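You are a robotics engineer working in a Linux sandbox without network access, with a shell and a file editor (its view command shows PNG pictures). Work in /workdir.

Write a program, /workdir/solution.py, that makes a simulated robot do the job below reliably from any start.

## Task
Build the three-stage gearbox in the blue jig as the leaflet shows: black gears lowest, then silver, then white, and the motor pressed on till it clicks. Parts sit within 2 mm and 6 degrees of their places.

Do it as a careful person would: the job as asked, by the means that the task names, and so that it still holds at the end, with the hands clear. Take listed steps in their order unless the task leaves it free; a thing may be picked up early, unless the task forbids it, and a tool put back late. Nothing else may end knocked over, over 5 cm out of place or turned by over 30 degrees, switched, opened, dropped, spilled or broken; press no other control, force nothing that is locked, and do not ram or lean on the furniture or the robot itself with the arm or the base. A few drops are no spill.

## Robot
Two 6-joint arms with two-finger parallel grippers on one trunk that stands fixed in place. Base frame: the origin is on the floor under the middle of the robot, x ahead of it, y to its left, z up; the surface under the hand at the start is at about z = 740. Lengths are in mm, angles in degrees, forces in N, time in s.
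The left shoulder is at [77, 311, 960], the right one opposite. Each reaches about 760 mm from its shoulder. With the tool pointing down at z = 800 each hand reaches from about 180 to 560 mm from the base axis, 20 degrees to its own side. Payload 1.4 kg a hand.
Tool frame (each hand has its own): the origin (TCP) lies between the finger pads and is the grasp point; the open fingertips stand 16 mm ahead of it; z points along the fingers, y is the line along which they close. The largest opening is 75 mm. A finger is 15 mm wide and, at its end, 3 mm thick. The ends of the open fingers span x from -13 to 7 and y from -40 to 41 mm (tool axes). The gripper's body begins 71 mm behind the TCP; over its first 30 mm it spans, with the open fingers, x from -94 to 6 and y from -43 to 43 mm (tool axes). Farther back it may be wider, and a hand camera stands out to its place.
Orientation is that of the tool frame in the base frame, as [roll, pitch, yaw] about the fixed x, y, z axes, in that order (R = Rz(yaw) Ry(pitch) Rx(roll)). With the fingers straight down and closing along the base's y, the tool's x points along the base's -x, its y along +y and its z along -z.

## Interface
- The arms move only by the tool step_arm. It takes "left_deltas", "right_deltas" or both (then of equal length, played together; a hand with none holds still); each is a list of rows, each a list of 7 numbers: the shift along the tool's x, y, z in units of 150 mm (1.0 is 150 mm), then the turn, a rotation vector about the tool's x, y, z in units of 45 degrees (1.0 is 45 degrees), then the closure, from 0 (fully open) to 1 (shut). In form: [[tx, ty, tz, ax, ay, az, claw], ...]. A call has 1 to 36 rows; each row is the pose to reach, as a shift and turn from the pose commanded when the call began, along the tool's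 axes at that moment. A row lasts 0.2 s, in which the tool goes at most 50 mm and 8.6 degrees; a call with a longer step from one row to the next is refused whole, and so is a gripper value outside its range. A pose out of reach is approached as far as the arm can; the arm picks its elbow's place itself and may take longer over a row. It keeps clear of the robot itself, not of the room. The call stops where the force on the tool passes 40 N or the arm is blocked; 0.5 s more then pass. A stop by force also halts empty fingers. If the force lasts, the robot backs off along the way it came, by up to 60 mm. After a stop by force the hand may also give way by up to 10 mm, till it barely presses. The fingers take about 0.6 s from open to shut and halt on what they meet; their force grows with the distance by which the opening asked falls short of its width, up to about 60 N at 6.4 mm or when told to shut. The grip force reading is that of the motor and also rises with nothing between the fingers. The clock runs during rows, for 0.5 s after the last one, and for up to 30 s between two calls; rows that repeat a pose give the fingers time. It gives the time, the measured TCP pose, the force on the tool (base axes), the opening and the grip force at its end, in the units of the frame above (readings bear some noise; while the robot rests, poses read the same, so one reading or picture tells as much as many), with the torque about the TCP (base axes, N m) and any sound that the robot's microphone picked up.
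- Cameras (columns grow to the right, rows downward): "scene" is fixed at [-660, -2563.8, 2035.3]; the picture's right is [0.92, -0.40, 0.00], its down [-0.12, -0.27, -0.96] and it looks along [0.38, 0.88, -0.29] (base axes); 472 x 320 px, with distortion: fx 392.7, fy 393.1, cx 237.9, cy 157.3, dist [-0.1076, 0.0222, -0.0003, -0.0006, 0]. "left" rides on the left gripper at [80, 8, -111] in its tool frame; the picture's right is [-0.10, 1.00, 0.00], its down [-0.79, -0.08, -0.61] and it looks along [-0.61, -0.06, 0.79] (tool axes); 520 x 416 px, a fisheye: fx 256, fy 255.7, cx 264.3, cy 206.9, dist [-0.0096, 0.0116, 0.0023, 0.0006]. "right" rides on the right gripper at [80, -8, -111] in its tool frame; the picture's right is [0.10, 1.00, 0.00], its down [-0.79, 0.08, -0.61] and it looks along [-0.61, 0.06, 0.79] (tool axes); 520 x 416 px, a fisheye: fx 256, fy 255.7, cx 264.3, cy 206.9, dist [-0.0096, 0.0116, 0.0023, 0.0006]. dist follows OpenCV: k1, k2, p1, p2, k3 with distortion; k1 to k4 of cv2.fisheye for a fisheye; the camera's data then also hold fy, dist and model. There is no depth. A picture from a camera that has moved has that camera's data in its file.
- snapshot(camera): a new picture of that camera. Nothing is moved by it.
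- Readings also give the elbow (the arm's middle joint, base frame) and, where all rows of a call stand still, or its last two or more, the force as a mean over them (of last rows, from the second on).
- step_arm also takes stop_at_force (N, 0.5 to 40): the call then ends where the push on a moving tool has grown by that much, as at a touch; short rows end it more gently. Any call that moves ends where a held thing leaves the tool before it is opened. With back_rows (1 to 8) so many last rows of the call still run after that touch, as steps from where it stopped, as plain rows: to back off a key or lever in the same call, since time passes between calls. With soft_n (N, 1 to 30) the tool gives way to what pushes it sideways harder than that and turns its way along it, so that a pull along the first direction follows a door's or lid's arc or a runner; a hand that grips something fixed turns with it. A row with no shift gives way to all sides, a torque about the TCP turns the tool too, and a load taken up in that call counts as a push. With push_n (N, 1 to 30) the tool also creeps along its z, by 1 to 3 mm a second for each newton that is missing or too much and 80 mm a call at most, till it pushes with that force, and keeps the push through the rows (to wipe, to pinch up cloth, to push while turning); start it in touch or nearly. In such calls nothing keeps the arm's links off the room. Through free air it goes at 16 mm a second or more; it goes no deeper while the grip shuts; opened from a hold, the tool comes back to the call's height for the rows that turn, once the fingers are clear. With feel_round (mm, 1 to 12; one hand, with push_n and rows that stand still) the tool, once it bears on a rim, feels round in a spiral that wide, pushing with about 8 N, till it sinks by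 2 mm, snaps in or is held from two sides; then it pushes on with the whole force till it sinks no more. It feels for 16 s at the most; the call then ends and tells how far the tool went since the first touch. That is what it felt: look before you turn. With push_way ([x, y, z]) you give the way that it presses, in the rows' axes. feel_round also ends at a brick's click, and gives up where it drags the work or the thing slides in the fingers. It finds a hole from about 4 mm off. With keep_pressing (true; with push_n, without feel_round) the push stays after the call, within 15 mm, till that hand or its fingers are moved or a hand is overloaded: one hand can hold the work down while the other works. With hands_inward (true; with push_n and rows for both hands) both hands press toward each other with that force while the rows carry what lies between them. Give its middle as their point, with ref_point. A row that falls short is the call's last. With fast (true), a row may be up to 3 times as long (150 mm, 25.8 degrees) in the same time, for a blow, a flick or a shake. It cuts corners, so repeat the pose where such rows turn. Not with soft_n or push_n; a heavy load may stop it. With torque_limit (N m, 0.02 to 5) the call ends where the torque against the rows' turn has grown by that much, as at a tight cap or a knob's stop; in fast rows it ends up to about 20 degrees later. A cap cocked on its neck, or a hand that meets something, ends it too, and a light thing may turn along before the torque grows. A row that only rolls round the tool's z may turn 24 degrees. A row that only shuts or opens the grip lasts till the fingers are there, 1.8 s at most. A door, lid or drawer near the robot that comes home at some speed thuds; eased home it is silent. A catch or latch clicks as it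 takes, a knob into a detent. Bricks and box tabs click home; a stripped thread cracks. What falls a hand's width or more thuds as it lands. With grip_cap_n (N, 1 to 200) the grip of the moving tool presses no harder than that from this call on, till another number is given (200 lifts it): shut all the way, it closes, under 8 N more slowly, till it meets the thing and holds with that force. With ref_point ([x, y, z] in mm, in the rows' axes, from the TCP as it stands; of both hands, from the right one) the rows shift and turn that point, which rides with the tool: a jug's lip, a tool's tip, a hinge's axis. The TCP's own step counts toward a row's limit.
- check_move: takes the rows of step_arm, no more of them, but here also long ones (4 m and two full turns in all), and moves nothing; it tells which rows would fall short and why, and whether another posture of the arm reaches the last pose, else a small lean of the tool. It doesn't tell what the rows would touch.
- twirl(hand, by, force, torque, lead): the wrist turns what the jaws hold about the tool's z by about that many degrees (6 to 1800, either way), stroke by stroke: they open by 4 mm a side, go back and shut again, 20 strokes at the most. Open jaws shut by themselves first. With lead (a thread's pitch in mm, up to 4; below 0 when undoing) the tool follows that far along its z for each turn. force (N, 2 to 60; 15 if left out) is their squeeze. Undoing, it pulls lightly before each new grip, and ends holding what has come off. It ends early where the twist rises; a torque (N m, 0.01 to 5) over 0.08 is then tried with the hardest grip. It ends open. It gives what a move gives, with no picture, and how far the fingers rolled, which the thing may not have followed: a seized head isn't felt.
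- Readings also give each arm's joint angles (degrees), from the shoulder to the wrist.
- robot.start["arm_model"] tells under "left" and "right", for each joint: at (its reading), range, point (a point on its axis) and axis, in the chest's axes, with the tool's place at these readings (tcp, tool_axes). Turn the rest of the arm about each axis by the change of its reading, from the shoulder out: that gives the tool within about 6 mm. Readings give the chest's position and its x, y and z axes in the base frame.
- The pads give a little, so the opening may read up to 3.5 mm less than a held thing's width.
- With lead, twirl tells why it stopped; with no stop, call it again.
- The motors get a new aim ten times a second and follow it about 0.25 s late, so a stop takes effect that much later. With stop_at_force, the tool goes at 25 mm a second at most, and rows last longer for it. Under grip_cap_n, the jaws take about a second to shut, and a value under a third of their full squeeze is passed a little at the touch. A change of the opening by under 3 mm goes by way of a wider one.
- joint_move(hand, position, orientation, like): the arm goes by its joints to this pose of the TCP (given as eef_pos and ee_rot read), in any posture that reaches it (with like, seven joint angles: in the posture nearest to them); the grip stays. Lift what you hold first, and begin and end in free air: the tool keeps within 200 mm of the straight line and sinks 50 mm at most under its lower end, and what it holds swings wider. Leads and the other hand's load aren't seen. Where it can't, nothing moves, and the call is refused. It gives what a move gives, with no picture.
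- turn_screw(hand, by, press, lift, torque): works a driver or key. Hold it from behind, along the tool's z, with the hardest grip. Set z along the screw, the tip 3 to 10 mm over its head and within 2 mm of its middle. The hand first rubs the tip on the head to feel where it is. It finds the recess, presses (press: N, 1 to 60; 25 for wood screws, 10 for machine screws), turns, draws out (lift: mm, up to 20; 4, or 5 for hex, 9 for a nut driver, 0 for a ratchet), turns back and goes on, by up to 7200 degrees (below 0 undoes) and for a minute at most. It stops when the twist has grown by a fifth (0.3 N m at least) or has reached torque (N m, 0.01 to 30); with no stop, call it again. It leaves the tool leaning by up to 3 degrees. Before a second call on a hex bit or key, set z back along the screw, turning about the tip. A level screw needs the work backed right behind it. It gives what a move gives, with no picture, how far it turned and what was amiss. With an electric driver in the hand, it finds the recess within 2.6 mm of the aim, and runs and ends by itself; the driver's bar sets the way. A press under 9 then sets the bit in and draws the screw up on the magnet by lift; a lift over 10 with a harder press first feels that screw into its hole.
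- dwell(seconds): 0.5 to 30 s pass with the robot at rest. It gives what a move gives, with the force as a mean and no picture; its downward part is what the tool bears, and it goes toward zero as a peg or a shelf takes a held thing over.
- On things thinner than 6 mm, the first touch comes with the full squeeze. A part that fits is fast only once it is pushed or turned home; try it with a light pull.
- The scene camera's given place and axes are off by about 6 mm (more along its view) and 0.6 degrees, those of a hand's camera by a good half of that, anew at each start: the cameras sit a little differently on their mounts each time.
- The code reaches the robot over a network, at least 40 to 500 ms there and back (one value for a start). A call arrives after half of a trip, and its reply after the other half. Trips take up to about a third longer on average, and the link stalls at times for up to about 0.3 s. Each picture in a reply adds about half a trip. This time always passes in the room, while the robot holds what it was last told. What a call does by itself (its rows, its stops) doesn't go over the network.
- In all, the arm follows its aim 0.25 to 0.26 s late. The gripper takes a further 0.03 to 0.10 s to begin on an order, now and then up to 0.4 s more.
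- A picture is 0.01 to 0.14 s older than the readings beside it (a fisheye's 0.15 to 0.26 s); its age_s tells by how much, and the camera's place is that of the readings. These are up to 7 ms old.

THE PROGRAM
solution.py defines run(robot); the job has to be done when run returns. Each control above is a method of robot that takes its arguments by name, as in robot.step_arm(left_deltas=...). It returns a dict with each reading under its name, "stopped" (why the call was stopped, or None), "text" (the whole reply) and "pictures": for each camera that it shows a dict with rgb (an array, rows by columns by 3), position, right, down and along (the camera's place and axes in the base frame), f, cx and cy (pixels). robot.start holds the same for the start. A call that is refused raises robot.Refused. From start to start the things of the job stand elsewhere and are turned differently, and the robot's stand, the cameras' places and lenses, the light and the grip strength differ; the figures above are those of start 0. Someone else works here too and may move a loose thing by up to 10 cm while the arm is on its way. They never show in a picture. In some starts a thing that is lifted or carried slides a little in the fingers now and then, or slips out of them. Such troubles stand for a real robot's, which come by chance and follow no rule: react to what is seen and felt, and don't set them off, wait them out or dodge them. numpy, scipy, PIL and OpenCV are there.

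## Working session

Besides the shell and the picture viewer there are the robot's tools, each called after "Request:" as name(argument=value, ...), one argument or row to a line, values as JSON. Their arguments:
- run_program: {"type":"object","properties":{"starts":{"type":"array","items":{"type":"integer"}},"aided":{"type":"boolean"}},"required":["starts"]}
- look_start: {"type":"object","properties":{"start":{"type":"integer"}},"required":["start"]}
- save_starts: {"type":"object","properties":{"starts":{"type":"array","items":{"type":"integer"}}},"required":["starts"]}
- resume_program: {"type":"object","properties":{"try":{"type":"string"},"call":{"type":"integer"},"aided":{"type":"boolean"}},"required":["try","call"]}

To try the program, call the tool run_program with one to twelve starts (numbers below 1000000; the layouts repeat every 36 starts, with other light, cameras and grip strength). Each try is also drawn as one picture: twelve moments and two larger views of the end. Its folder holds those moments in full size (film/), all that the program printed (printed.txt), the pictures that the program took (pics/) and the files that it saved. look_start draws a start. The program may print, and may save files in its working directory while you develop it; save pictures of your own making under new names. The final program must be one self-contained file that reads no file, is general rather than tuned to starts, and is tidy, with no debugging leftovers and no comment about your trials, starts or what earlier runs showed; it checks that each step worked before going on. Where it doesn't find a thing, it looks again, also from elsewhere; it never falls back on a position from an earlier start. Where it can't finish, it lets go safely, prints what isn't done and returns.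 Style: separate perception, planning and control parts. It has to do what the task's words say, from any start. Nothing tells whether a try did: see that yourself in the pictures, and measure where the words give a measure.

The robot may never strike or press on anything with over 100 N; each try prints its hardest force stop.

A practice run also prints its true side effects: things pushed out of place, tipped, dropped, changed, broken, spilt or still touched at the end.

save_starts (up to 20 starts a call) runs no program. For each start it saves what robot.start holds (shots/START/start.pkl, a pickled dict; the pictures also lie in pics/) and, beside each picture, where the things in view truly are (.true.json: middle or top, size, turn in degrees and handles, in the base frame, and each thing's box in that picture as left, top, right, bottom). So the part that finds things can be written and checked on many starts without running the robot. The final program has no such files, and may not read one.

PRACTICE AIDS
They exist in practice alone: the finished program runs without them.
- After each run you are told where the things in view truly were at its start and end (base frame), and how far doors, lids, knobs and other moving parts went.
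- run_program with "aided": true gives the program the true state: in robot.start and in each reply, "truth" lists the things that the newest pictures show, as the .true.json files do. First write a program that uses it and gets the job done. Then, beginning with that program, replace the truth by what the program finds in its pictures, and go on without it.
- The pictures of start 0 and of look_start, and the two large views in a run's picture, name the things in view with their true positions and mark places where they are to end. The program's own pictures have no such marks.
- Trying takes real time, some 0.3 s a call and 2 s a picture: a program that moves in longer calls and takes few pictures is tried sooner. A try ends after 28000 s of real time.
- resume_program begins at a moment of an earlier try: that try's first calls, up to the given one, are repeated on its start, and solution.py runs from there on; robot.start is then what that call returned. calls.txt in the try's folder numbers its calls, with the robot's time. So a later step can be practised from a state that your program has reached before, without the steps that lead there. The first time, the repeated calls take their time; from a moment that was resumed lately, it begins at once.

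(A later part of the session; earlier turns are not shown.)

```bash
cd /workdir; cat src/30_space.py src/31_planner.py
```

```text
# ================================================================ planning

SIGHT_LINE = np.linspace((70, 0, -92, 4), (22, 0, 0, 8), 8)


@functools.lru_cache(None)
def hand_balls(opening):
    """The hand as balls in the tool frame: rows of x, y, z and radius."""
    balls = []
    for z in (15.5, 12.5, 9, 5, 0, -6, -13, -21, -30, -40):
        far, thick = max(-3 - 1.2 * (Gripper.TIP - z), -66), 3 + 0.42 * (Gripper.TIP - z)
        radius = min(0.5 + 0.15 * (Gripper.TIP - z), thick / 2)
        for x in np.linspace(far + radius, 7 - radius, int((7 - far) / (2.5 + 1.3 * radius)) + 2):
            for y in {radius, thick - radius}:
                balls += [(x, side * (opening / 2 + y), z, radius) for side in (-1, 1)]
    half = max(45, opening / 2 + 42)
    balls += [(x, y, z, 14) for x in (-85, -60, -35, -8) for y in np.linspace(14 - half, half - 14, 6) for z in (-54, -80)]
    balls += [(-44, 0, z, 42) for z in (-110, -140, -170)]
    return np.array(balls + [(82, y, -115, 16) for y in (-8, 8)] + [(x, 0, -125, 14) for x in (15, 40, 60)])


def arm_balls(chain, q):
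    """The links from the shoulder to the wrist as balls in the base frame, for many postures."""
    frames = chain.frames(q)
    joints = [f[..., :3, 3] for f in frames[1:5]]
    centres = [a + (b - a) * t for a, b in zip(joints, joints[1:]) for t in (0, .25, .5, .75)] + [joints[-1]]
    centres = np.stack(centres, -2)
    return np.concatenate([centres, np.full(centres.shape[:-1] + (1,), 48.0)], -1)


def placed(balls, poses):
    """Balls moved by each of many poses."""
    centres = balls[:, :3] @ poses[:, :3, :3].transpose(0, 2, 1) + poses[:, None, :3, 3]
    return np.concatenate([centres, np.broadcast_to(balls[:, 3:], centres.shape[:2] + (1,))], -1)


def clearance(balls, things, limit=30.0):
    """The least distance of each set of balls from the table and the things, up to a limit."""
    flat = balls.reshape(-1, 4)
    gap = np.minimum(flat[:, 2] - flat[:, 3] - TABLE, limit)
    low, high = flat[:, :3].min(0) - flat[:, 3].max() - limit, flat[:, :3].max(0) + flat[:, 3].max() + limit
    for thing in things:
        shape, pose = thing.kind.shape, thing.pose
        rims = apply(pose, shape.rims)
        if (rims.max(0) > low).all() and (rims.min(0) < high).all():
            outside = np.maximum(rims.min(0) - flat[:, :3], flat[:, :3] - rims.max(0))
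            near = np.maximum(np.maximum(outside[:, 0], outside[:, 1]), outside[:, 2]) - flat[:, 3] < gap
            gap[near] = np.minimum(gap[near], shape.distance(apply(inverse(pose), flat[near, :3])) - flat[near, 3])
    return gap.reshape(balls.shape[:-1]).min(-1)


def hand_pose(chain, azimuth, radius, z, pitch, roll=0.0):
    """A tool pose in the arm's own polar terms; pitch leans the fingers outward."""
    return shift(*chain.base[:2]) @ turn('z', azimuth) @ shift(radius, 0, z) @ turn('y', 180 - pitch) @ turn('z', -roll)


def grasp_pose(angle, pitch, lowest):
    """The tool's pose in a part's frame: closing level across its axis, the fingertips reaching
    down to lowest. At the flattest pitch that the table allows they stay short, for more reach."""
    pitch = np.asarray(pitch, float)
    beside = np.interp(pitch, (0, 50, 53, 62, 90), (4.5, 0, 3, -1, -3.6))
    raised = 10 * np.sin(np.maximum(-pitch, 0) * RAD)
    return turn('z', angle) @ shift(-beside, 0, lowest + raised) @ turn('y', 180 - pitch) @ shift(*-Gripper.CORNER)


@dataclass
class Plan:
    """Which arm takes a part, and the tool's pose in the part's frame. With a relay the part is
    to be set down at that pose for a better grip; with a stroke it is only raked along by that shift."""
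    cost: float
    arm: object
    grasp: np.ndarray
    relay: np.ndarray = None
    stroke: np.ndarray = None


class Planner:
    """Rates hand poses by reach, posture and clearance, and chooses grasps and routes by that."""
    ANGLES, PITCHES = np.arange(0, 360, 10), np.array([-24, -17, -10, 0, 8, 15, 22, 29, 36, 42, 47, 50, 53, 62, 75, 90])
    PICK_GAP, RELEASE_GAP = 14, 8
    LAST_RESORT, OUT_OF_QUESTION = 100, 150

    def __init__(self, bench, arms):
        self.bench, self.arms, self.failed = bench, arms, []
        self.grasps = {kind: grasp_pose(*np.meshgrid(self.ANGLES, self.PITCHES), kind.grip_height) for kind in PARTS}
        self.fouling = {kind: self.fouls(kind) for kind in PARTS}

    def fouls(self, kind):
        """The cost of each grasp for coming near the part itself elsewhere than at the pads."""
        grasps = shift(z=TABLE + 100) @ self.grasps[kind]
        balls = placed(hand_balls(kind.width + 8), grasps.reshape(-1, 4, 4))
        gap = clearance(balls, [Thing(kind, shift(z=TABLE + 100))], 4).reshape(grasps.shape[:2])
        return np.where(gap > 1.5, (4 - gap) ** 2 / 2, np.inf)

    def obstacles(self, but=None):
        return [thing for thing in self.bench.things if thing is not but and not thing.holder] + [Thing(STAND, np.eye(4))]

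    def posture_costs(self, tools, precise, only=None):
        """The cost of tool poses for each arm. Fitting a part wants a bent elbow and a steep view."""
        costs = []
        for arm in [only] if only else self.arms:
            foot = inverse(arm.sensor.foot())
            q, above = arm.chain.solve(foot @ tools), arm.chain.solve(foot @ shift(z=45) @ tools)
            margin = np.minimum(arm.chain.margin(q), arm.chain.margin(above))
            lean = 180 - tilt_of(tools)
            cost = (q[..., 4] / 30) ** 2 + (q[..., 5] / 65) ** 2 + (np.maximum(22 - margin, 0) / 5) ** 2
            cost += (np.maximum(lean - 38, 0) / 8) ** 2 + (np.maximum(34 - q[..., 2], 0) / 4) ** 2
            cost += (np.arcsin(tools[..., 2, 1].clip(-1, 1)) / RAD / 12) ** 2
            if precise:
                cost += ((lean - 10) / 11) ** 2 + (np.maximum(48 - q[..., 2], 0) / 8) ** 2
            costs.append(np.where(margin > 4, cost, np.inf))
        return np.array(costs)

    def costs(self, tools, part, opening, precise=False, only=None):
        """The cost of tool poses for each arm, with the fingers that far open and the camera's view of them free."""
        costs = self.posture_costs(tools, precise, only)
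        worth = costs.min(0) < min(costs.min() + 90, self.OUT_OF_QUESTION)
        crowding = np.full(worth.shape, np.inf)
        if worth.any():
            balls = placed(hand_balls(min(opening, Gripper.WIDEST)), tools[worth])
            gap = clearance(balls, self.obstacles(part), 2)
            wanted = np.clip(1.5 + 0.3 * (Gripper.TIP - hand_balls(0)[:, 2]), 0, 8)
            padded = placed(hand_balls(min(opening, Gripper.WIDEST)), shift(z=4) @ tools[worth])
            padded[..., 3] += wanted + 3
            hidden = clearance(placed(SIGHT_LINE, shift(z=10) @ tools[worth]), self.obstacles(part), 0)
            crowding[worth] = (clearance(padded, self.obstacles(part), 0) / 2.5) ** 2 + 6 * np.maximum(1 - gap, 0) ** 2 - hidden
        return costs + crowding

    def discredit(self, tools):
        """The cost of tool poses for being like grasps that have failed."""
        return sum(4 * (length((tools - failed)[..., :3, 3]) < 20) * np.exp(-(length((tools - failed)[..., :3, 0]) / 0.3) ** 2)
                   for failed in self.failed)

    @staticmethod
    def best_turn(kind, costs):
        """For each grasp angle, the least cost over the turns that leave the part looking the same."""
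        return np.min([np.roll(costs, -k, -1) for k in range(0, 36, int(kind.period) // 10 or 1)], 0)

    def plan(self, part, goal, handicaps, relays, wary):
        """The best way to take a part to a goal pose. Each arm has a handicap, and each relay so far
        makes another dearer. A wary plan rakes a small part nearer rather than take it at full stretch."""
        kind, grasps = part.kind, self.grasps[part.kind]
        pick = self.costs(part.pose @ grasps, part, kind.width + self.PICK_GAP) + self.fouling[kind]
        pick += (handicaps - handicaps.min())[:, None, None] + self.discredit(part.pose @ grasps)
        fit = self.best_turn(kind, self.costs(shift(z=3) @ goal @ grasps, part, kind.width + self.RELEASE_GAP, True) + self.fouling[kind])
        plans = [self.cheapest(kind, pick + fit)]
        detour = (12 if kind in (SPINDLE, MOTOR) else 6) * (1 + 2 * relays)
        if plans[0].cost > pick.min() + fit.min() + detour:
            plans += self.relays(part, pick, fit, detour)
        if tilt_of(part.pose) > 10 and not min(plan.cost for plan in plans) < pick.min() + 40:
            plans += self.hauls(part, pick, fit, 4 * detour)
        best = min(plans, key=lambda plan: plan.cost)
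        if wary and kind in SMALL_PARTS and best.arm.chain.solve(part.pose @ best.grasp)[2] < Arm.EASY_BEND:
            best.cost = self.OUT_OF_QUESTION - 1
        if not best.cost < self.LAST_RESORT:
            best = min([best] + [self.rake(part, arm) for arm in self.arms], key=lambda plan: plan.cost)
        if not best.cost < self.OUT_OF_QUESTION:
            raise Setback(f'no grasp reaches the {kind.name}')
        return best

    def cheapest(self, kind, costs, relay=None):
        arm, pitch, angle = np.unravel_index(costs.argmin(), costs.shape)
        return Plan(costs.min(), self.arms[arm], self.grasps[kind][pitch, angle], relay)

    def free_spots(self, part):
        """Places on the bare mat with room for a part."""
        spots = np.dstack(np.mgrid[260:680:40, -400:401:40]).reshape(-1, 2)
        balls = np.c_[spots, np.full(len(spots), TABLE + 10), np.zeros(len(spots))]
        room = np.min([other.kind.shape.distance(apply(inverse(other.pose), balls[:, :3] - (0, 0, 8)))
                       for other in self.obstacles(part)], 0)
        return spots[np.minimum(room, self.bench.table.margin(spots) - 30) > part.kind.shape.radius + 22]

    def relays(self, part, pick, fit, detour):
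        """Plans that set the part down where another grasp, or the other arm, can take over."""
        kind, grasps = part.kind, self.grasps[part.kind]
        rolled = (np.arange(36)[:, None] + np.arange(36)) % 36

        def plan_for(spot, there):
            there = there[..., rolled].transpose(2, 0, 1, 3)
            totals = (there + pick).min((1, 2, 3)) + (there + fit).min((1, 2, 3))
            yaw = totals.argmin()
            plan = self.cheapest(kind, there[yaw] + pick, spot @ turn('z', self.ANGLES[yaw]))
            plan.cost = totals[yaw] + detour
            return plan

        spots = [shift(*spot, TABLE) for spot in self.free_spots(part)]
        spots.sort(key=lambda spot: plan_for(spot, self.posture_costs(spot @ grasps, False)).cost)
        return [plan_for(spot, self.costs(spot @ grasps, part, kind.width + self.PICK_GAP)) for spot in spots[:6]]

    def hauls(self, part, pick, fit, detour):
        """Plans that take a toppled part, as it lies, to where it can be taken up better."""
        kind, grasps = part.kind, self.grasps[part.kind]
        lying = shift(*-part.middle()[:2], -self.bench.floor(part.middle()) + TABLE) @ part.pose

        def plan_for(pose, there):
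            plan = self.cheapest(kind, there + pick, pose)
            plan.cost += (there + fit).min() + detour
            return plan

        spots = sorted(self.free_spots(part), key=lambda spot: min(length(spot - arm.chain.base[:2]) for arm in self.arms))
        poses = [shift(*spot) @ turn('z', yaw) @ lying for spot in spots[:60:6] for yaw in self.ANGLES[::3]]
        poses.sort(key=lambda pose: plan_for(pose, self.posture_costs(pose @ grasps, False) + self.fouling[kind]).cost)
        return [plan_for(pose, self.costs(pose @ grasps, part, kind.width + self.PICK_GAP)) for pose in poses[:8]]

    def rake(self, part, arm):
        """The plan that hooks shut fingers over a part's top edge, to draw it nearer or onto its foot."""
        outward = part.middle() - arm.chain.base
        way = turn('z', heading(-part.pose[:3, 2] if tilt_of(part.pose) > 10 else -outward))[:3, 0]
        rims = apply(part.pose, part.kind.shape.rims)
        hook = rims[np.argmax(rims[:, 2] - 0.3 * rims @ way)] - 2 * way
        pitches, rolls = np.meshgrid(range(0, 76, 3), range(-90, 91, 15))
        tools = shift(*hook) @ turn('z', heading(outward)) @ turn('y', 180 - pitches) @ turn('z', rolls) @ shift(*-Gripper.CORNER)
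        costs = self.costs(tools, part, 0, only=arm)[0] + self.posture_costs(shift(*45 * way) @ tools, False, arm)[0] / 4
        best = np.unravel_index(costs.argmin(), costs.shape)
        return Plan(self.LAST_RESORT + costs[best] / 4, arm, inverse(part.pose) @ tools[best], stroke=45 * way)

    def best_pose(self, arm, part, poses, precise):
        """Of some poses for a held part, the one that suits its arm best."""
        costs = self.costs(poses @ inverse(part.place), part, part.kind.width + self.RELEASE_GAP, precise, arm)
        if not costs.min() < self.OUT_OF_QUESTION:
            raise Setback(f'the {part.kind.name} lies badly in the hand')
        return poses[costs.argmin()]

    def spare_pose(self, arm, part):
        """A place on the mat where a held part can be set down."""
        poses = shift(*self.free_spots(part).T, TABLE + 12)[:, None] @ turn('z', self.ANGLES[::2])
        poses = poses.reshape(-1, 4, 4)
        poses = poses[self.posture_costs(poses @ inverse(part.place), False, arm)[0].argsort()[:200]]
        return shift(z=-12) @ self.best_pose(arm, part, poses, False)

    def view(self, arm, point, distance, roll=0, pitch=10, off_axis=10):
        """A posture whose camera sees a point from a distance, at an angle off the tool's axis."""
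        for lean in range(pitch, pitch + 45, 5):
            tool = turn('z', heading(point - arm.chain.base)) @ turn('y', 180 - lean) @ turn('z', -roll)
            seen = arm.sensor.mount[:3, 3] + distance * turn('y', -off_axis)[:3, 2]
            tool = shift(*point) @ tool @ shift(*-seen)
            q = arm.chain.solve(tool)
            if arm.chain.margin(q) > 8 and tool[2, 3] > TABLE + 110 and self.gaps(arm, [q, q])[0].min() > 25:
                return q
        return None

    def gaps(self, arm, postures):
        """The clearance of an arm and its load along a joint path, and the tool's travel along it."""
        true = [arm.sensor.true_angles(q) for q in postures]
        path = np.vstack([np.linspace(a, b, int(3 * arm.rows_needed(a, b)) + 2) for a, b in zip(true, true[1:])])
        tools = arm.sensor.foot() @ arm.chain.tool(path)
        balls = [hand_balls(round(max(arm.opening, arm.asked_opening)))]
        for part in self.bench.things:
            if part.holder is arm.sensor:
                balls.append(np.pad(apply(part.place, part.kind.shape.rims[::2]), ((0, 0), (0, 1))))
        obstacles = self.obstacles()
        gaps = np.minimum(clearance(placed(np.vstack(balls), tools), obstacles), clearance(arm_balls(arm.chain, path), obstacles))
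        return gaps, np.r_[0, np.cumsum(length(np.diff(tools[:, :3, 3], axis=0)))]

    def route(self, arm, goal):
        """Joint waypoints to a posture that keep clear of everything; the ends may lie close to things."""
        ends = arm.chain.tool(np.array([arm.q, goal]))
        routes = [[]] + [[arm.chain.solve(arm.raised(end, ends[:, 2, 3].max() + lift - end[2, 3], back)) for end in ends]
                         for lift, back in ((0, 0), (30, 0), (60, 0), (100, 0), (60, 60), (140, 30), (120, 110), (200, 60))]
        options = []
        for waypoints in routes:
            waypoints = [*map(arm.chain.within, waypoints), goal]
            gaps, travel = self.gaps(arm, [arm.q] + waypoints)
            wanted = np.minimum(np.minimum(gaps[0] + 0.2 * travel, gaps[-1] + 0.2 * (travel[-1] - travel)) - 2, 26)
            options.append((np.max(wanted - gaps), waypoints))
            if options[-1][0] <= 0:
                break
        lack, waypoints = min(options, key=lambda option: option[0])
        if lack > 18:
            raise Setback('there is no clear way for the arm')
        return waypoints
```

```bash
cd /workdir; cat src/40_arm.py; cat dev/tr.py
```

```text
# ================================================================ control

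class Drive:
    """What an arm's motors have been told, and how far they rest behind it.

    A joint stops short by its friction, against the way it last went, and sags under the load
    in the hand. Both are learnt from the moves, and so is the command itself, which the robot
    changes when a move is stopped or falls short.
    """
    STIFFNESS = np.array([80, 76, 76, 11, 10, 10])
    SAG = np.array([0, -.13, -.12, 0, 0, 0])
    SCATTER = np.array([.15, .35, .5, .3, .2, .15])

    def __init__(self, chain, q):
        self.chain, self.command = chain, q.copy()
        self.friction, self.mass = np.array([.38, 1.38, .88, .68, .6, .68]), 0.0
        self.belief = Belief()
        self.belief.reset(self, np.diag([.1] * 6 + [0] * 7) ** 2)

    def correct(self, change):
        self.friction = self.friction + change[:6]
        self.command = self.command - change[6:12]
        self.mass += change[12]

    def sag(self, q):
        """The lag of each joint under one kilogram in the hand."""
        lever = self.chain.jacobian(q, self.chain.tool(q)[:3, 3])[2] / RAD / 1000
        return 9.81 * lever / self.STIFFNESS / RAD

    def aim(self, q, direction=0):
        """The command under which joints that go in a direction come to rest at q."""
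        return q + self.friction * direction + self.SAG + self.mass * self.sag(q)

    def learn(self, q, direction, lead):
        """Learns from where joints came to rest, under a command that led the present one."""
        went = direction != 0
        rows = np.c_[np.diag(direction), np.eye(6), self.sag(q)]
        residual = np.clip(self.command + lead - self.aim(q, direction), -2.5, 2.5)
        self.belief.update(rows[went], residual[went], np.diag(self.SCATTER[went] ** 2))

    def load(self, mass):
        self.mass = mass
        self.belief.fade(self, slice(12, 13), np.zeros(1), (0.15 * mass) ** 2)

    def lose_track(self, q):
        self.command = self.aim(q)
        self.belief.fade(self, slice(6, 12), np.zeros(6), self.friction ** 2)


class Arm:
    """Moves one arm by joint paths, and leaves its motors slack within their friction."""
    ROW_SHIFT, ROW_TURN, MOST_ROWS = 46.0, 8.0, 36
    LEAST_BEND, EASY_BEND = 14, 24
    PULSE_START, PULSE_GAIN = np.array([.72, 1.6, 1.1, .8, .78, .75]), 0.7
    PULSE_SCATTER = np.array([.12, .3, .35, .09, .07, .1])

    def __init__(self, robot, name, belief):
        self.robot, self.name = robot, name
        self.side = 1 if name == 'left' else -1
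        model = robot.start['arm_model'][name]
        self.chain = Chain(model, np.round(robot.start['chest position']))
        self.q, self.play = self.chain.angles(model['at']), np.zeros(6)
        mount = inverse(self.stated_tool(robot.start)) @ Picture.stated_pose(robot.start['pictures'][name])
        self.sensor = Sensor(self.chain, self.q, mount, belief)
        self.drive = Drive(self.chain, self.q)
        self.pulse_start = np.tile(self.PULSE_START, (2, 1))
        self.dip_lack, self.asked_opening, self.heard = 0.2, Gripper.WIDEST, ''
        self.read(robot.start)

    def stated_tool(self, reply):
        roll, pitch, yaw = reply[self.name + '_ee_rot']
        return shift(*reply[self.name + '_eef_pos']) @ turn('z', yaw) @ turn('y', pitch) @ turn('x', roll)

    def read(self, reply, direction=np.zeros(6)):
        """Takes the angles from a reply, sharpened by the finer reading of the tool's pose."""
        self.reply = reply
        self.opening = reply[self.name + '_gripper_width']
        q, tool = self.chain.angles(reply[self.name + '_joint angles']), self.stated_tool(reply)
        weights = np.array([.4] * 3 + [.7] * 3)
        jacobian = self.chain.jacobian(q, tool[:3, 3]) * weights[:, None]
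        error = difference(tool, self.chain.tool(q)) * weights
        q = q + np.linalg.solve(jacobian.T @ jacobian + np.eye(6), jacobian.T @ error)
        crossed = (q - self.q) * (abs(q - self.q) > 0.12) / Sensor.HALF_PLAY
        self.play = np.where(direction, direction, np.clip(self.play + crossed, -1, 1))
        self.q = q
        self.sensor.moved_to(q, self.play)

    def call(self, control, **arguments):
        """Calls one of the robot's controls, and listens."""
        try:
            reply = getattr(self.robot, control)(**arguments)
        except self.robot.Refused as refusal:
            raise Setback(f'the robot refused: {refusal}') from refusal
        self.heard += str(reply.get('heard') or '')
        return reply

    @property
    def clicked(self):
        return 'snap' in self.heard or 'click' in self.heard

    def tool(self):
        """Where the tool truly is."""
        return self.sensor.present_tool()

    def picture(self):
        """A picture taken once the joints have stopped creeping."""
        for _ in range(3):
            before = self.tool()
            self.read(self.call('dwell', seconds=0.5))
            if length((self.tool() - before)[:3, 3]) < 0.8:
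                break
        return Picture(self.call('snapshot', camera=self.name)['pictures'][self.name], self.sensor, self.opening)

    def rows_needed(self, start, end):
        poses = self.chain.tool(np.linspace(start, end, 5))
        steps = np.array([difference(b, a) for a, b in zip(poses, poses[1:])])
        return 4 * max(length(steps[:, :3]).max() / self.ROW_SHIFT, length(steps[:, 3:]).max() / self.ROW_TURN)

    def send(self, commands, direction=np.zeros(6)):
        """Plays joint commands, one a row, with more rows between those that lie far apart."""
        rows = [self.drive.command]
        for command in commands:
            count = max(1, int(np.ceil(self.rows_needed(rows[-1], command))))
            rows += list(np.linspace(rows[-1], command, count + 1)[1:])
        closure = float(np.clip(1 - self.asked_opening / Gripper.WIDEST, 0, 1))
        for first in range(1, len(rows), self.MOST_ROWS):
            part = np.array(rows[first:first + self.MOST_ROWS])
            poses = inverse(self.chain.tool(self.drive.command)) @ self.chain.tool(part)
            deltas = [[*map(float, difference(p, np.eye(4)) / np.repeat([150, 45], 3)), closure] for p in poses]
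            reply = self.call('step_arm', **{self.name + '_deltas': deltas})
            self.drive.command = part[-1]
            self.read(reply, direction)
            if reply['stopped'] or 'out of reach' in reply['text']:
                self.drive.lose_track(self.q)
                if reply['stopped'] or np.ptp(rows, 0).any():
                    raise Setback(reply['stopped'] or 'a move fell short')

    def follow(self, path, rest=1, free=True):
        """Goes through joint angles, one set a row. Moves in free air teach the drive."""
        commands, previous = [], self.q
        direction, travel = np.zeros(6), np.zeros(6)
        for q in path:
            travel = np.where((q - previous) * travel < 0, 0, travel) + q - previous
            direction = np.where(abs(travel) > 0.1, np.sign(travel), direction)
            if not commands:
                commands.append(self.drive.aim(self.q, direction))
            commands.append(self.drive.aim(q, direction))
            previous = q
        if abs(path[-1] - self.q).max() > 10:
            self.pulse_start[:] = self.PULSE_START
        lead = direction * self.drive.friction
        direction = direction * (abs(travel) > 0.8)
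        self.send(commands + commands[-1:] * rest + [commands[-1] - lead], direction)
        if free and direction.any():
            self.drive.learn(self.q, direction, lead)

    def move(self, *waypoints, speed=0.9, **options):
        """Goes through joint waypoints, gently at the start and at the end."""
        points = np.array([self.q, *waypoints])
        marks = np.cumsum([0] + [self.rows_needed(a, b) + 1e-6 for a, b in zip(points, points[1:])])
        ramp = 3
        count = max(2, int(np.ceil(marks[-1] / speed + ramp - 1)))
        pace = np.minimum(np.minimum(np.arange(count) + 1, count - np.arange(count) - .5), ramp)
        progress = np.cumsum(pace) / pace.sum() * marks[-1]
        self.follow(np.array([np.interp(progress, marks, joint) for joint in points.T]).T, **options)

    def aim(self, tool):
        """The motor angles for a true pose of the tool, approached from here."""
        travel = self.sensor.solve(tool, self.play) - self.q
        return self.sensor.solve(tool, np.where(abs(travel) > 0.15, np.sign(travel), self.play))

    def glide(self, goal, speed=0.5, **options):
        """Takes the tool to a pose along a straight line."""
        tool = self.tool()
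        twist = difference(goal, tool)
        count = int(length(twist[:3]) / 15) + 1
        self.move(*[self.aim(nudged(tool, twist * (k + 1) / count)) for k in range(count)], speed=speed, **options)

    def error(self, goal, point):
        """The twist about a point that would take the tool to a pose."""
        tool = self.tool()
        return carried(point - tool[:3, 3]) @ difference(goal, tool)

    def best_step(self, error, jacobian):
        """The step of those joints whose gain is worth their scatter."""
        scatter = (self.PULSE_SCATTER * length(jacobian.T)) ** 2
        options = [(error @ error, np.zeros(6))]
        for moving in map(np.array, list(itertools.product((False, True), repeat=6))[1:]):
            step = np.zeros(6)
            step[moving] = np.linalg.lstsq(jacobian[:, moving], error, rcond=None)[0]
            options.append((length(error - jacobian @ step) ** 2 + scatter @ (moving * (1 + step ** 2)), step))
        return min(options, key=lambda option: option[0])[1]

    def settle(self, goal, point, weights, tolerance, tries=7):
        """Brings the tool close to a pose by short pulses, which break a joint loose for a small
        step. The weights turn a twist about the point into a distance; returns what is left."""
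        for _ in range(tries):
            error = weights @ self.error(goal, point)
            step = self.best_step(error, weights @ self.chain.jacobian(self.q, point))
            if length(error) < tolerance or not step.any():
                break
            way = np.sign(step)
            wanted = self.q + step + abs(way) * (way - self.play) * Sensor.HALF_PLAY
            if abs(step).max() > 1.2:
                self.move(wanted, speed=0.1)
                continue
            entry = (way > 0).astype(int), np.arange(6)
            pulse = self.drive.aim(self.q) + way * self.pulse_start[entry] + step / self.PULSE_GAIN
            self.send([pulse, pulse, self.drive.aim(wanted)])
            self.pulse_start[entry] += way * np.clip(wanted - self.q, -0.35, 0.35)
        return length(weights @ self.error(goal, point))

    def poise(self, goal, point, height, weights, tolerance, tries):
        """Brings a point in the hand onto the arc along which the shoulder alone would lower the
        tool to a pose, about that height above it. Returns how far off the arc it stays."""
        goal, arc = self.within_reach(goal, self.LEAST_BEND), self.chain.jacobian(self.q, point)[:, 1]
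        arc = arc / arc[2]
        start = nudged(goal, carried(goal[:3, 3] - point) @ arc * height)
        if length(self.error(start, point)[:3]) > 5:
            point = apply(start @ inverse(self.tool()), point)
            self.glide(start, 0.15)
        across = np.eye(6) - np.outer(arc * (1, 1, 0, 1, 1, 1), np.eye(6)[2])
        return self.settle(start, point, np.diag(weights) @ across, tolerance, tries)

    def dip(self, point, depth, free=False):
        """Lowers a point in the hand by the shoulder alone. Friction holds the other joints, so
        the path is known far better than that of a move of all of them."""
        wanted = self.q + np.eye(6)[1] * depth / -self.chain.jacobian(self.q, point)[2, 1]
        step = wanted - self.q + np.eye(6)[1] * self.dip_lack
        self.follow([self.q + step * share for share in (.3, .6, .85, 1)], free=False)
        if free:
            self.dip_lack = np.clip(self.dip_lack + np.clip(0.3 * (wanted - self.q)[1], -0.15, 0.15), -0.1, 0.6)

    def press(self, point, force):
        """Presses a point in the hand straight down with a force, and lets off again."""
        torque = -force * self.chain.jacobian(self.q, point)[2] / RAD / 1000
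        start = self.drive.aim(self.q, np.eye(6)[1])
        lead = torque / Drive.STIFFNESS / RAD
        self.send([start + lead * share for share in (.3, .6, .85, 1, 1, 1)])
        self.send([self.drive.aim(self.q)])

    def within_reach(self, tool, bend, back=0):
        """A tool pose, drawn back toward the shoulder at least as far as keeps a bend in the elbow."""
        outward = turn('z', heading(tool[:3, 3] - self.chain.base))[:2, 0]
        poses = shift(*-np.outer(outward, back + np.arange(150))) @ tool
        bends = self.chain.solve(inverse(self.sensor.foot()) @ poses)[:, 2]
        return poses[np.argmax(bends >= min(bend, bends.max()))]

    def raised(self, tool, height, back=0):
        return self.within_reach(shift(z=height) @ tool, self.EASY_BEND, back)

    def rise(self, height, speed=0.25):
        self.glide(self.raised(self.tool(), height), speed)

    def fingertips(self):
        return Gripper.lowest(self.tool())

    def grip(self, opening):
        self.asked_opening = float(np.clip(opening, 0, Gripper.WIDEST))
        self.send([self.drive.command] * 2)
import sys, time
RESUME = None
CAP = 2100
T = dict(robot=None, out=open('trace.txt', 'w'), n=0)
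KN = {'gear cover': COVER, 'ball bearing': BEARING, 'output spindle': SPINDLE, 'planet carrier': CARRIER, 'geared motor': MOTOR, 'gear tray': TRAY, 'leaflet': LEAFLET, **{k.name + ' gear': k for k in RINGS}, **{c + ' planet gear': PLANET for c in PLANET_SHADES}}
def say(*a): print('%4d' % (T['robot'].base + len(T['robot'].log)), *a, file=T['out'], flush=True)
def hook(cls, name):
    def deco(g):
        f = getattr(cls, name); setattr(cls, name, lambda *a, **k: g(f, *a, **k))
    return deco
def truth_of(t):
    rep = next((l[2] for l in T['robot'].log[::-1] if l[0] == 'snapshot'), {})
    c = [u for u in rep.get('truth') or [] if KN.get(u['name']) is t.kind]
    if not c: return ''
    u = min(c, key=lambda u: length(t.middle() - u['centre']))
    return 'TRUE %s %s z%.0f yaw %.0f tilt %.0f' % (u['name'][:2], u['centre'][:2], u['foot_top_z'][0], u['yaw'], u['tilt'])
def pose_of(p): return '%s yaw %.1f tilt %.1f' % (p[:3, 3].round(1), heading(p[:3, 0]), tilt_of(p))
@hook(Arm, 'call')
def _(f, a, c, **k):
    r = f(a, c, **k)
    if r.get('heard'): say('  HEARD', r['heard'])
    if r.get('clock', 0) > CAP: raise TimeoutError('clock cap')
    return r
@hook(Arm, 'picture')
def _(f, a):
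    p = f(a); r = T['robot']; p.note = dict(tag=sys._getframe(2).f_code.co_name, arm=a.name, call=len(r.log) - 1, play=a.play.copy(), opening=a.opening, values=a.sensor.values.copy(), things=[], fits=[], known=[(t.kind.name, t.pose.copy(), bool(t.holder), t.fitted) for t in T['bench'].things])
    if p.note['tag'] == 'look_at_stack' or sys._getframe(3).f_code.co_name == 'has_gone_home': p.note['tag'] = sys._getframe(3).f_code.co_name
    r.notes.append(p.note); return p
@hook(Bench, 'observe')
def _(f, b, p, t, *r, **k):
    fit = f(b, p, t, *r, **k); ok = fit.good
    p.note['things'].append((t.kind.name, t.pose.copy())); p.note['values'] = p.sensor.values.copy(); p.note['fits'].append((fit.support, fit.surprise))
    if p.note['tag'] != 'pictures' or not ok: say('     see', p.note['tag'], t.kind.name, '%.2f/%.0f' % (fit.support, fit.surprise), '' if ok else 'BAD', *([pose_of(t.pose), truth_of(t)] if t.holder or not t.fitted and t.kind in PARTS or t.kind.period == 120 else []))
    return fit
@hook(Bench, 'fit')
def _(f, b, p, t, *a): fit = f(b, p, t, *a); T['fits'] = T.get('fits', [])[-1:] + [fit]; return fit
@hook(Bench, 'allow_slide')
def _(f, b, t, d): T['slid'] = d > 1; f(b, t, d)
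@hook(Bench, 'follow_grip')
def _(f, b, p, t):
    before = t.pose; f(b, p, t); h, s = T['fits']; p.note['things'].append((t.kind.name, t.pose.copy())); p.note['values'] = p.sensor.values.copy(); p.note['fits'].append((h.support, h.surprise))
    say('     held', t.kind.name, '%.2f/%.0f %.2f' % (h.support, h.surprise, s.support), 'SLID' if T['slid'] else '', difference(t.pose, before).round(1), pose_of(t.pose), truth_of(t))
@hook(Bench, 'misplacement')
def _(f, b, p, t):
    fit, s = f(b, p, t); say('   SEAT', t.kind.name, '%.2f/%.1f' % (fit.support, s), difference(fit.pose, t.pose), pose_of(t.pose), truth_of(t)); p.note['things'].append((t.kind.name, fit.pose.copy())); p.note['fits'].append((fit.support, s))
    return fit, s
@hook(Bench, 'touch_floor')
def _(f, b, t, s): say('    floor %.1f' % (Gripper.lowest(s.present_tool())[2] - t.pose[2, 3])); f(b, t, s)
@hook(Bench, 'take')
def _(f, b, t, s): say('    take %s tips %.1f' % (t.kind.name, Gripper.lowest(s.present_tool())[2] - t.pose[2, 3])); f(b, t, s)
@hook(Arm, 'settle')
def _(f, a, goal, point, *r, **k):
    n = len(T['robot'].log); e0 = a.error(goal, point); e = f(a, goal, point, *r, **k); say('     settle %.2f in %d' % (e, len(T['robot'].log) - n), e0, a.error(goal, point)); return e
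def state():
    s = T['fitter']; return (s.arm.error(s.tool_over(T['seat'], 0), s.tip()) if s.holding and T.get('seat') else s.arm.tool()[:3, 3])
@hook(Arm, 'dip')
def _(f, a, point, depth, **k): z = a.tool()[2, 3]; f(a, point, depth, **k); say('    dip %.1f -> %.1f' % (depth, z - a.tool()[2, 3]), '' if k else state(), 'lack %.2f' % a.dip_lack)
@hook(Arm, 'press')
def _(f, a, point, force, **k):
    try: f(a, point, force, **k)
    finally: say('    press', force, state(), a.clicked)
@hook(Arm, 'grip')
def _(f, a, opening): s = state(); f(a, opening); say('    grip %.1f -> %.1f' % (opening, a.opening), s)
@hook(Arm, 'send')
def _(f, a, *r, **k):
    try: f(a, *r, **k)
    except Setback: say('  STOP', a.q, a.reply['text'].split('chest axes')[1][60:400], '|', a.reply['text'].split('clock')[0][:300]); raise
@hook(Planner, 'plan')
def _(f, s, part, goal, *r):
    p = f(s, part, goal, *r); say('  plan', part.kind.name, '%.2f' % part.shade, pose_of(part.pose), p.arm.name, 'pitch %.0f cost %.1f' % (180 - tilt_of(part.pose @ p.grasp), p.cost), '' if p.relay is None else 'RELAY ' + pose_of(p.relay), '' if p.stroke is None else 'RAKE'); return p
@hook(Fitter, 'inspect')
def _(f, s):
    part = s.part; r = f(s)
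    if not r: say('  GONE', part.kind.name, part.middle(), truth_of(part))
    return r
@hook(Fitter, 'hover')
def _(f, s, seat, entry, *r): T['seat'] = seat; say('   hover', entry, r[0][:2, 3].round(1), round(heading(r[0][:3, 0])), 'q', s.arm.q.round()); f(s, seat, entry, *r)
@hook(Fitter, 'recover')
def _(f, s, *r, **k): say(' RECOVER', k, s.holding); f(s, *r, **k)
_print = print
def print(*a, **k):
    if 'file' not in k and T['robot']: say(' PRINT', *a)
    _print(*a, **k)
@hook(Scout, 'look_everywhere')
def _(f, s, *r): say(' SURVEY'); f(s, *r)
@hook(Fitter, 'fit')
def _(f, s, seat):
    n = s.seats.index(seat); T['fitter'], T['seat'] = s, None
    r = T['robot']; r.checkpoint(n, s); say('== STEP', n, seat.name, 'clock %.0f cpu %.0f' % (s.scout.arms[0].reply['clock'], time.process_time()), [k.name for k in PARTS if s.bench.lacks(k)])
    return f(s, seat)
@hook(Bench, '__init__')
def _(f, b): f(b); T['bench'] = b
@hook(Scout, 'explore')
def _(f, s):
    j = f(s); say('jig', pose_of(j.pose)); return j
_plain = run
def run(robot):
    T['robot'] = robot
    if not RESUME: return _plain(robot)
    s = robot.restore(*RESUME); T['bench'] = s.bench; s.build(); s.withdraw()
```

```bash
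cd /workdir; ls runs/033_start113; grep -n "== STEP" runs/033_start113/trace.txt | tail -5; awk '/== STEP 12/,0' runs/033_start113/trace.txt | grep -v "settle\|dip " | cut -c1-200 | head -70
```

```text
calls.txt
checks.pkl
film
film.png
pics
printed.txt
rec.pkl
solution.py
trace.txt
277: 350 == STEP 9 silver planet 1 clock 613 cpu 35 []
308: 375 == STEP 10 silver planet 2 clock 652 cpu 37 []
342: 404 == STEP 11 silver planet 3 clock 696 cpu 39 []
406: 468 == STEP 12 silver ring clock 807 cpu 48 []
439: 504 == STEP 13 carrier for the white stage clock 868 cpu 53 []
 468 == STEP 12 silver ring clock 807 cpu 48 []
 468   plan silver ring 0.14 [ 477.9 -585.2  740. ] yaw 30.0 tilt 0.0 right pitch 15 cost 0.4  
 472      see inspect silver ring 0.42/0 BAD [ 502.3 -553.1  764.3] yaw 59.8 tilt 42.5 TRUE si [557.0, -583.0] z740 yaw -149 tilt 0
 475   GONE silver ring [ 477.91 -585.15  750.15] TRUE si [557.0, -583.0] z740 yaw -149 tilt 0
 475   plan silver ring 0.05 [ 553.2 -578.3  740. ] yaw 30.0 tilt 0.0 right pitch 22 cost 1.3  
 478      see inspect silver ring 0.95/1  [ 557.3 -577.   739. ] yaw 31.6 tilt 0.3 TRUE si [557.0, -583.0] z740 yaw -149 tilt 0
 478   plan silver ring 0.08 [ 557.3 -577.   739. ] yaw 31.6 tilt 0.3 right pitch 22 cost 1.4  
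 481      see pick silver ring 0.89/6  [ 557.3 -577.6  739. ] yaw 31.6 tilt 0.4 TRUE si [557.0, -583.0] z740 yaw -149 tilt 0
 483     grip 51.5 -> 57.0 [ 551.9  -575.56  757.48]
 483     take silver ring tips 1.8
 487      see insert jig 0.81/4 
 487      see insert black ring 0.73/2 
 487      see insert carrier 0.91/2  [522.4 -98.1 804.9] yaw -2.6 tilt 0.1 TRUE pl [525.0, -100.0] z805 yaw -94 tilt 0
 487      held silver ring 0.88/0 0.89  [ 0.1  0.1 -0.1  0.2  0.1 -0. ] [519.6 -95.3 840. ] yaw 90.6 tilt 1.1 TRUE si [522.0, -97.0] z839 yaw -89 tilt 1
 487    hover 14.5 [0. 0.] 0 q [ 22.  43.  59.  55. -10. -15.]
 491      see hover jig 0.81/6 
 491      see hover black ring 0.75/1 
 491      see hover carrier 0.77/2  [522.3 -98.1 804.9] yaw -2.5 tilt 0.2 TRUE pl [525.0, -100.0] z805 yaw -94 tilt 0
 491      held silver ring 0.87/0 0.87  [-0.1 -0.   0.1 -0.   0.1  0.1] [524.  -98.7 834.5] yaw 90.0 tilt 0.2 TRUE si [526.0, -100.0] z834 yaw -90 tilt 0
 493    hover 5.5 [0. 0.] 0 q [ 22.  44.  61.  53.  -9. -15.]
 501     grip 66.0 -> 66.0 [ 517.63 -102.79  835.84]
 504      see has_gone_home jig 0.80/2 
 504      see has_gone_home black ring 0.86/2 
 504      see has_gone_home carrier 0.62/2  [522.3 -98.1 804.9] yaw -2.8 tilt 0.1 TRUE pl [525.0, -100.0] z805 yaw -94 tilt 0
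 504    SEAT silver ring 0.88/0.3 [-0.35 -0.37  0.22 -0.43  0.01 -0.14] [522.4 -98.6 814.5] yaw 90.0 tilt 0.4 TRUE si [524.0, -100.0] z814 yaw -90 tilt 0
 504 == STEP 13 carrier for the white stage clock 868 cpu 53 []
 504   plan carrier 0.00 [606.7 -83.8 740. ] yaw 0.0 tilt 0.0 right pitch 29 cost 14.8  
 507      see inspect carrier 0.79/0  [605.4 -87.2 740.3] yaw 42.3 tilt 0.2 TRUE pl [609.0, -88.0] z740 yaw -165 tilt 0
 507   plan carrier 0.32 [605.4 -87.2 740.3] yaw 42.3 tilt 0.2 right pitch 29 cost 13.6  
 510      see pick carrier 0.00/inf BAD [605.4 -87.2 740.3] yaw 42.3 tilt 0.2 TRUE pl [609.0, -88.0] z740 yaw -165 tilt 0
 510  PRINT The carrier for the white stage is tried again: it is not under the hand.
 510  RECOVER {'regrip': False} False
 511     grip 57.0 -> 56.9 [603.15 -89.16 772.28]
 515   plan carrier 0.10 [606.5 -86.8 740. ] yaw 0.0 tilt 0.0 right pitch 29 cost 15.8  
 527   GONE carrier [606.5  -86.78 751.35] TRUE pl [609.0, -88.0] z740 yaw -165 tilt 0
 527  SURVEY
 566  PRINT The carrier for the white stage is tried again: no grasp reaches the carrier.
 566  RECOVER {'regrip': False} False
 567     grip 57.0 -> 56.9 [ 201.55 -586.18  974.37]
 576  SURVEY
 615   plan carrier 0.00 [609.3 -87.5 740. ] yaw 0.0 tilt 0.0 right pitch 29 cost 16.7  
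 628   GONE carrier [609.25 -87.47 751.35] TRUE pl [609.0, -88.0] z740 yaw -165 tilt 0
 628  SURVEY
 668   plan carrier 0.00 [610.3 -87.2 740. ] yaw 0.0 tilt 0.0 right pitch 29 cost 15.4  
 683   GONE carrier [610.35 -87.18 751.35] TRUE pl [609.0, -88.0] z740 yaw -165 tilt 0
 683  PRINT The carrier for the white stage is tried again: it is not to be found.
 683  RECOVER {'regrip': False} False
 683  SURVEY
 722   plan carrier 0.00 [607.7 -84.3 740. ] yaw 0.0 tilt 0.0 right pitch 29 cost 20.5  
 736   GONE carrier [607.66 -84.28 751.35] TRUE pl [609.0, -88.0] z740 yaw -165 tilt 0
 736  SURVEY
 773   plan carrier 0.00 [609.  -88.3 740. ] yaw 0.0 tilt 0.0 right pitch 29 cost 14.4  
 786   GONE carrier [609.03 -88.27 751.35] TRUE pl [609.0, -88.0] z740 yaw -165 tilt 0
 786  PRINT The carrier for the white stage is tried again: it is not to be found.
 786  RECOVER {'regrip': False} False
 786  SURVEY
 824   plan carrier -0.55 [681.1 210.9 744. ] yaw -150.0 tilt 31.0 left pitch 23 cost 84.7 RELAY [380. -40. 740.] yaw -10.0 tilt 0.0 
 836   GONE carrier [676.01 208.01 753.75] TRUE pl [609.0, -88.0] z740 yaw -165 tilt 0
 836  SURVEY
 875   plan carrier 0.00 [609.6 -87.3 740. ] yaw 0.0 tilt 0.0 right pitch 29 cost 16.8  
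 888   GONE carrier [609.64 -87.32 751.35] TRUE pl [609.0, -88.0] z740 yaw -165 tilt 0
 888  PRINT The carrier for the white stage is tried again: it is not to be found.
 888  RECOVER {'regrip': False} False
 888  SURVEY
 927  PRINT The carrier for the white stage is tried again: no grasp reaches the carrier.
 927  RECOVER {'regrip': False} False
 928     grip 57.0 -> 56.9 [ 201.46 -588.09  974.31]
 937  SURVEY
 976   plan carrier 0.00 [604.1 -83.3 740. ] yaw 0.0 tilt 0.0 right pitch 29 cost 45.1  
 989   GONE carrier [604.06 -83.27 751.35] TRUE pl [609.0, -88.0] z740 yaw -165 tilt 0
```

```bash
cd /workdir; cat src/00_head.py | head -30; cat src/11_things.py
```

```text
"""Builds the three-stage planetary gearbox in its jig.

The file has five parts:
  models      the shapes of the things and the kinematics of the arms,
  perception  finds things in the hand cameras' pictures and calibrates the arms on them,
  planning    chooses grasps, views and paths that are in reach and clear of everything,
  control     drives the soft arms against their joint friction,
  the job     takes the leaflet's steps in turn and checks each one.

Lengths are in mm and angles in degrees. A pose is a 4x4 matrix; a twist is a shift and a
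rotation vector, six numbers. Joint angles are those of class Chain.
"""
import copy
import functools
import itertools
from dataclasses import dataclass, replace

import cv2
import numpy as np

TABLE = 740.0
RAD = np.pi / 180


class Setback(Exception):
    """A step did not go as planned and has to be tried again."""


def shift(x=0.0, y=0.0, z=0.0):
    """Pose(s) that only translate."""


EAR, PIN_CIRCLE, PIN_LENGTH, DOWEL_LENGTH = 34.0, 16.0, 9.5, 5.5
PIN_ANGLES = (0.0, 120.0, 240.0)
ALL_FAINT = ('top', 'foot', 'mouth', 'floor', 'flank')


def ears(material, bottom, top, dowel='steel', faint=()):
    """The two ears of a housing part, along x, with their dowels."""
    pieces = [Tube(material, 0, 6.1, bottom, top, x, faint=faint) for x in (-EAR, EAR)]
    return pieces + [Tube(dowel, 0, 2, top, top + DOWEL_LENGTH, x, faint=ALL_FAINT) for x in (-EAR, EAR) if dowel]


def pinned_disc(top):
    """The disc of the spindle or a carrier, with its three pins."""
    pins = [Tube('steel', 0, 1.8, top, top + PIN_LENGTH - 1, *turn('z', a)[:2, 0] * PIN_CIRCLE, faint=('foot',))
            for a in PIN_ANGLES]
    return [Tube('steel', 0, 21.4, top - 4.5, top, faint=('foot', 'flank')), *pins]


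@dataclass(eq=False)
class Kind:
    """A sort of thing.

    Its shape repeats every period degrees about its axis (0: it is round). It is gripped where
    it is width wide, with the fingertips down to grip_height, give or take grip_slack. Besides
    upright, it can rest at the given tilts, and after a fall at some more.
    """
    name: str
    shape: Solid
    period: float
    count: int = 1
    width: float = 0.0
    grip_height: float = 0.0
    grip_slack: float = 0.0
    mass: float = 0.0
    tilts: tuple = ()
    fallen_tilts: tuple = ()

    def yaws(self, step):
        return np.arange(0, self.period or 1, step)


def ring(colour, inner, outer, height, dowel, mass):
    shape = Solid(Tube(colour, inner, outer, 0, height, faint=('crease',)), *ears(colour, 0, height, dowel, ('crease',)))
    return Kind(f'{colour} ring', shape, 180, 1, 58, 4.5, 3, mass)


JIG = Kind('jig', Solid(Tube('blue', 21.25, 28.7, 9.1, 47.7, faint=('floor',)), *ears('blue', 9.1, 47.7),
                        Box('grey', 62.3, 48.5, 0, 9.1, faint=('foot',))), 180)
KIT_PLATE = Kind('kit plate', Solid(
    Box('cream', 137.5, 101.2, 0, 6, faint=('foot',)),
    Tube('white', 5.4, 11, 6, 35.6, -87, 48.6, ('foot', 'floor', 'flank')),
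    Tube('white', 8.9, 17.3, 6, 14, 61, -50.8, ('foot', 'floor', 'flank')),
    Tube('white', 16, 20, 6, 11, -61, -51.5, ALL_FAINT),
    *[Tube('white', 8, 12, 6, 9, x, 48, ALL_FAINT) for x in (0, 87)],
    *[Tube('steel', 0, 5, 6, 7.5, x, y, ALL_FAINT) for x in (-131.5, 131.5) for y in (-95.3, 95.3)]), 360)
TRAY = Kind('tray', Solid(Box('blue', 100, 80, 0, 4, faint=ALL_FAINT),
                          *[Box('blue', 1.5, 80, 4, 12, x, 0, ('foot',)) for x in (-98.5, 98.5)],
                          *[Box('blue', 100, 1.5, 4, 12, 0, y, ('foot',)) for y in (-78.5, 78.5)]), 180)
LEAFLET = Kind('leaflet', Solid(*[Box('paper', 96 - 9 * k, 212, 0, 34 * k + 34, 9 * k, 0, ALL_FAINT) for k in range(8)]), 360)

STAND = Kind('robot stand', Solid(Box('dark', 168, 450, 0, 862)), 360)

COVER = Kind('cover', Solid(Tube('silver', 13, 28.8, 26.2, 33.5, faint=('crease', 'mouth', 'floor')),
                            Tube('silver', 13, 18, 16, 26.2, faint=ALL_FAINT),
                            Tube('silver', 6, 14.8, 0, 25.5, faint=('top', 'mouth', 'floor')),
                            *ears('silver', 26.2, 33.5, faint=('crease',))), 180, 1, 58, 26, 2.2, 0.08, (15, 62))
BEARING = Kind('bearing', Solid(Tube('silver', 10.15, 12.6, 6.6, 7.4, faint=('foot', 'mouth', 'floor', 'flank')),
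                                Tube('red', 6.9, 10.15, 6.6, 7.4, faint=('foot', 'floor', 'flank')),
                                Tube('silver', 4.95, 6.9, 6.6, 7.4, faint=('top', 'foot', 'floor', 'flank')),
                                Tube('mirror', 4.95, 12.6, 0, 6.6, faint=ALL_FAINT)), 0, 1, 26, 3.6, 1.2, 0.02)
SPINDLE = Kind('spindle', Solid(*pinned_disc(50.5), Tube('mirror', 0, 4.9, 0, 46, faint=('top', 'foot'))),
               120, 1, 43, 41, 2.3, 0.09, (70,), (-141, 180))
CARRIER = Kind('carrier', Solid(*pinned_disc(14.2), Tube('mirror', 0, 7.8, 0, 9.7, faint=ALL_FAINT)),
               120, 2, 43, 6.8, 1.6, 0.075, (31,), (-141, 180))
MOTOR = Kind('motor', Solid(Tube('dark', 0, 28.8, 10, 16.8, faint=('crease',)),
                            Tube('steel', 0, 18.7, 16.8, 23.4, faint=('top', 'foot')),
                            Tube('olive', 0, 18.9, 23.4, 55, faint=('foot',)),
                            Tube('steel', 0, 18.2, 55, 66, faint=('top', 'foot')),
                            Tube('dark', 0, 18.2, 66, 74, faint=('crease',)),
                            Tube('steel', 0, 6, 74, 77.1, faint=('foot', 'flank')),
                            Tube('mirror', 0, 7.8, 0, 10, faint=ALL_FAINT),
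                            *ears('dark', 10, 16.8, None, ('crease',))), 180, 1, 38, 29, 4, 0.23, (25, 100))
PLANET = Kind('planet', Solid(Tube('gear', 2.5, 8.2, 0, 9.4, faint=('crease', 'floor'))), 0, 9, 15, 1.5, 2.5, 0.01, (), (90,))
RINGS = [ring('black', 23.1, 28.7, 17.3, 'steel', 0.14), ring('silver', 23.35, 29, 14.8, 'steel', 0.12),
         ring('white', 23.25, 28.9, 15.3, 'white', 0.02)]
LARGE_PARTS, SMALL_PARTS = [COVER, SPINDLE, CARRIER, MOTOR, *RINGS], [BEARING, PLANET]
PARTS = LARGE_PARTS + SMALL_PARTS


@dataclass(eq=False)
class Thing:
    """Something on the bench or in a hand. Its place is in the base frame, or in the tool
    frame of the arm whose Sensor is its holder. Its shade is its log brightness."""
    kind: Kind
    place: np.ndarray
    holder: object = None
    shade: float = 0.0
    inspected: bool = False
    fitted: bool = False

    @property
    def pose(self):
        return self.holder.present_tool() @ self.place if self.holder else self.place

    def middle(self):
        return apply(self.pose, self.kind.shape.middle)

    def highest(self):
        return apply(self.pose, self.kind.shape.rims)[:, 2].max()

    def toppled(self):
        return tilt_of(self.pose) > 45

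    def correct(self, twist):
        self.place = nudged(self.place, twist)

    def terms(self, point):
        """Its twist about a point with the errors that the Belief holds, as (member, Jacobian) pairs."""
        own, holder = carried(point - self.pose[:3, 3]), self.holder
        if not holder:
            return [(self, own)]
        return [(self, own @ turned(holder.present_tool())), (holder, holder.tool_jacobian(holder.q, holder.play, point))]


class Gripper:
    """The shape of a hand in its tool frame."""
    TIP, WIDEST = 16.0, 75.0
    CORNER = np.array([5.5, 0, TIP])

    @classmethod
    def lowest(cls, tool):
        """The lowest point between the fingertips."""
        return min(apply(tool, [cls.CORNER, (-2.5, 0, cls.TIP)]), key=lambda point: point[2])

    @classmethod
    def hides(cls, eye, rays, opening, margin=1.5):
        """How far along each ray from the hand's own camera the hand is met; infinite for a miss."""
        bodies = [box_planes((-97, -85, -200), (7, 85, -68))]
        for side in (-1, 1):
            bodies.append(np.array([[1, 0, 0, 7], [0, 0, 1, cls.TIP], [-.64, 0, .77, 14.2], [0, 0, -1, 70],
                                    [0, -side, 0, -opening / 2], [0, .93 * side, .37, .93 * (opening / 2 + 2) + 5.9]]))
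        hits = [clip_rays(planes + (0, 0, 0, margin), eye, rays) for planes in bodies]
        return np.min([np.where(enter < leave, enter, np.inf) for enter, leave in hits], 0)


class Fingertips:
    """The outline of the ends of the wide open fingers, as their own camera sees them."""
    radius, middle = Gripper.WIDEST / 2, Gripper.CORNER

    def outline(self, eye, step):
        lines = [((0, 3.3, -2), (0, .18, -1), 11), ((-11, 0, -.8), (-.36, 0, -.4), 11), ((0, 1, 0), (0, .2, 0), 6)]
        points = np.vstack([np.add(start, np.outer(np.arange(count), way)) for start, way, count in lines])
        points += Gripper.CORNER + (0, self.radius, 0)
        tangents = np.vstack([np.tile(way, (count, 1)) for _, way, count in lines])
        return np.vstack([points, points * (1, -1, 1)]), np.vstack([tangents, tangents * (1, -1, 1)])
```

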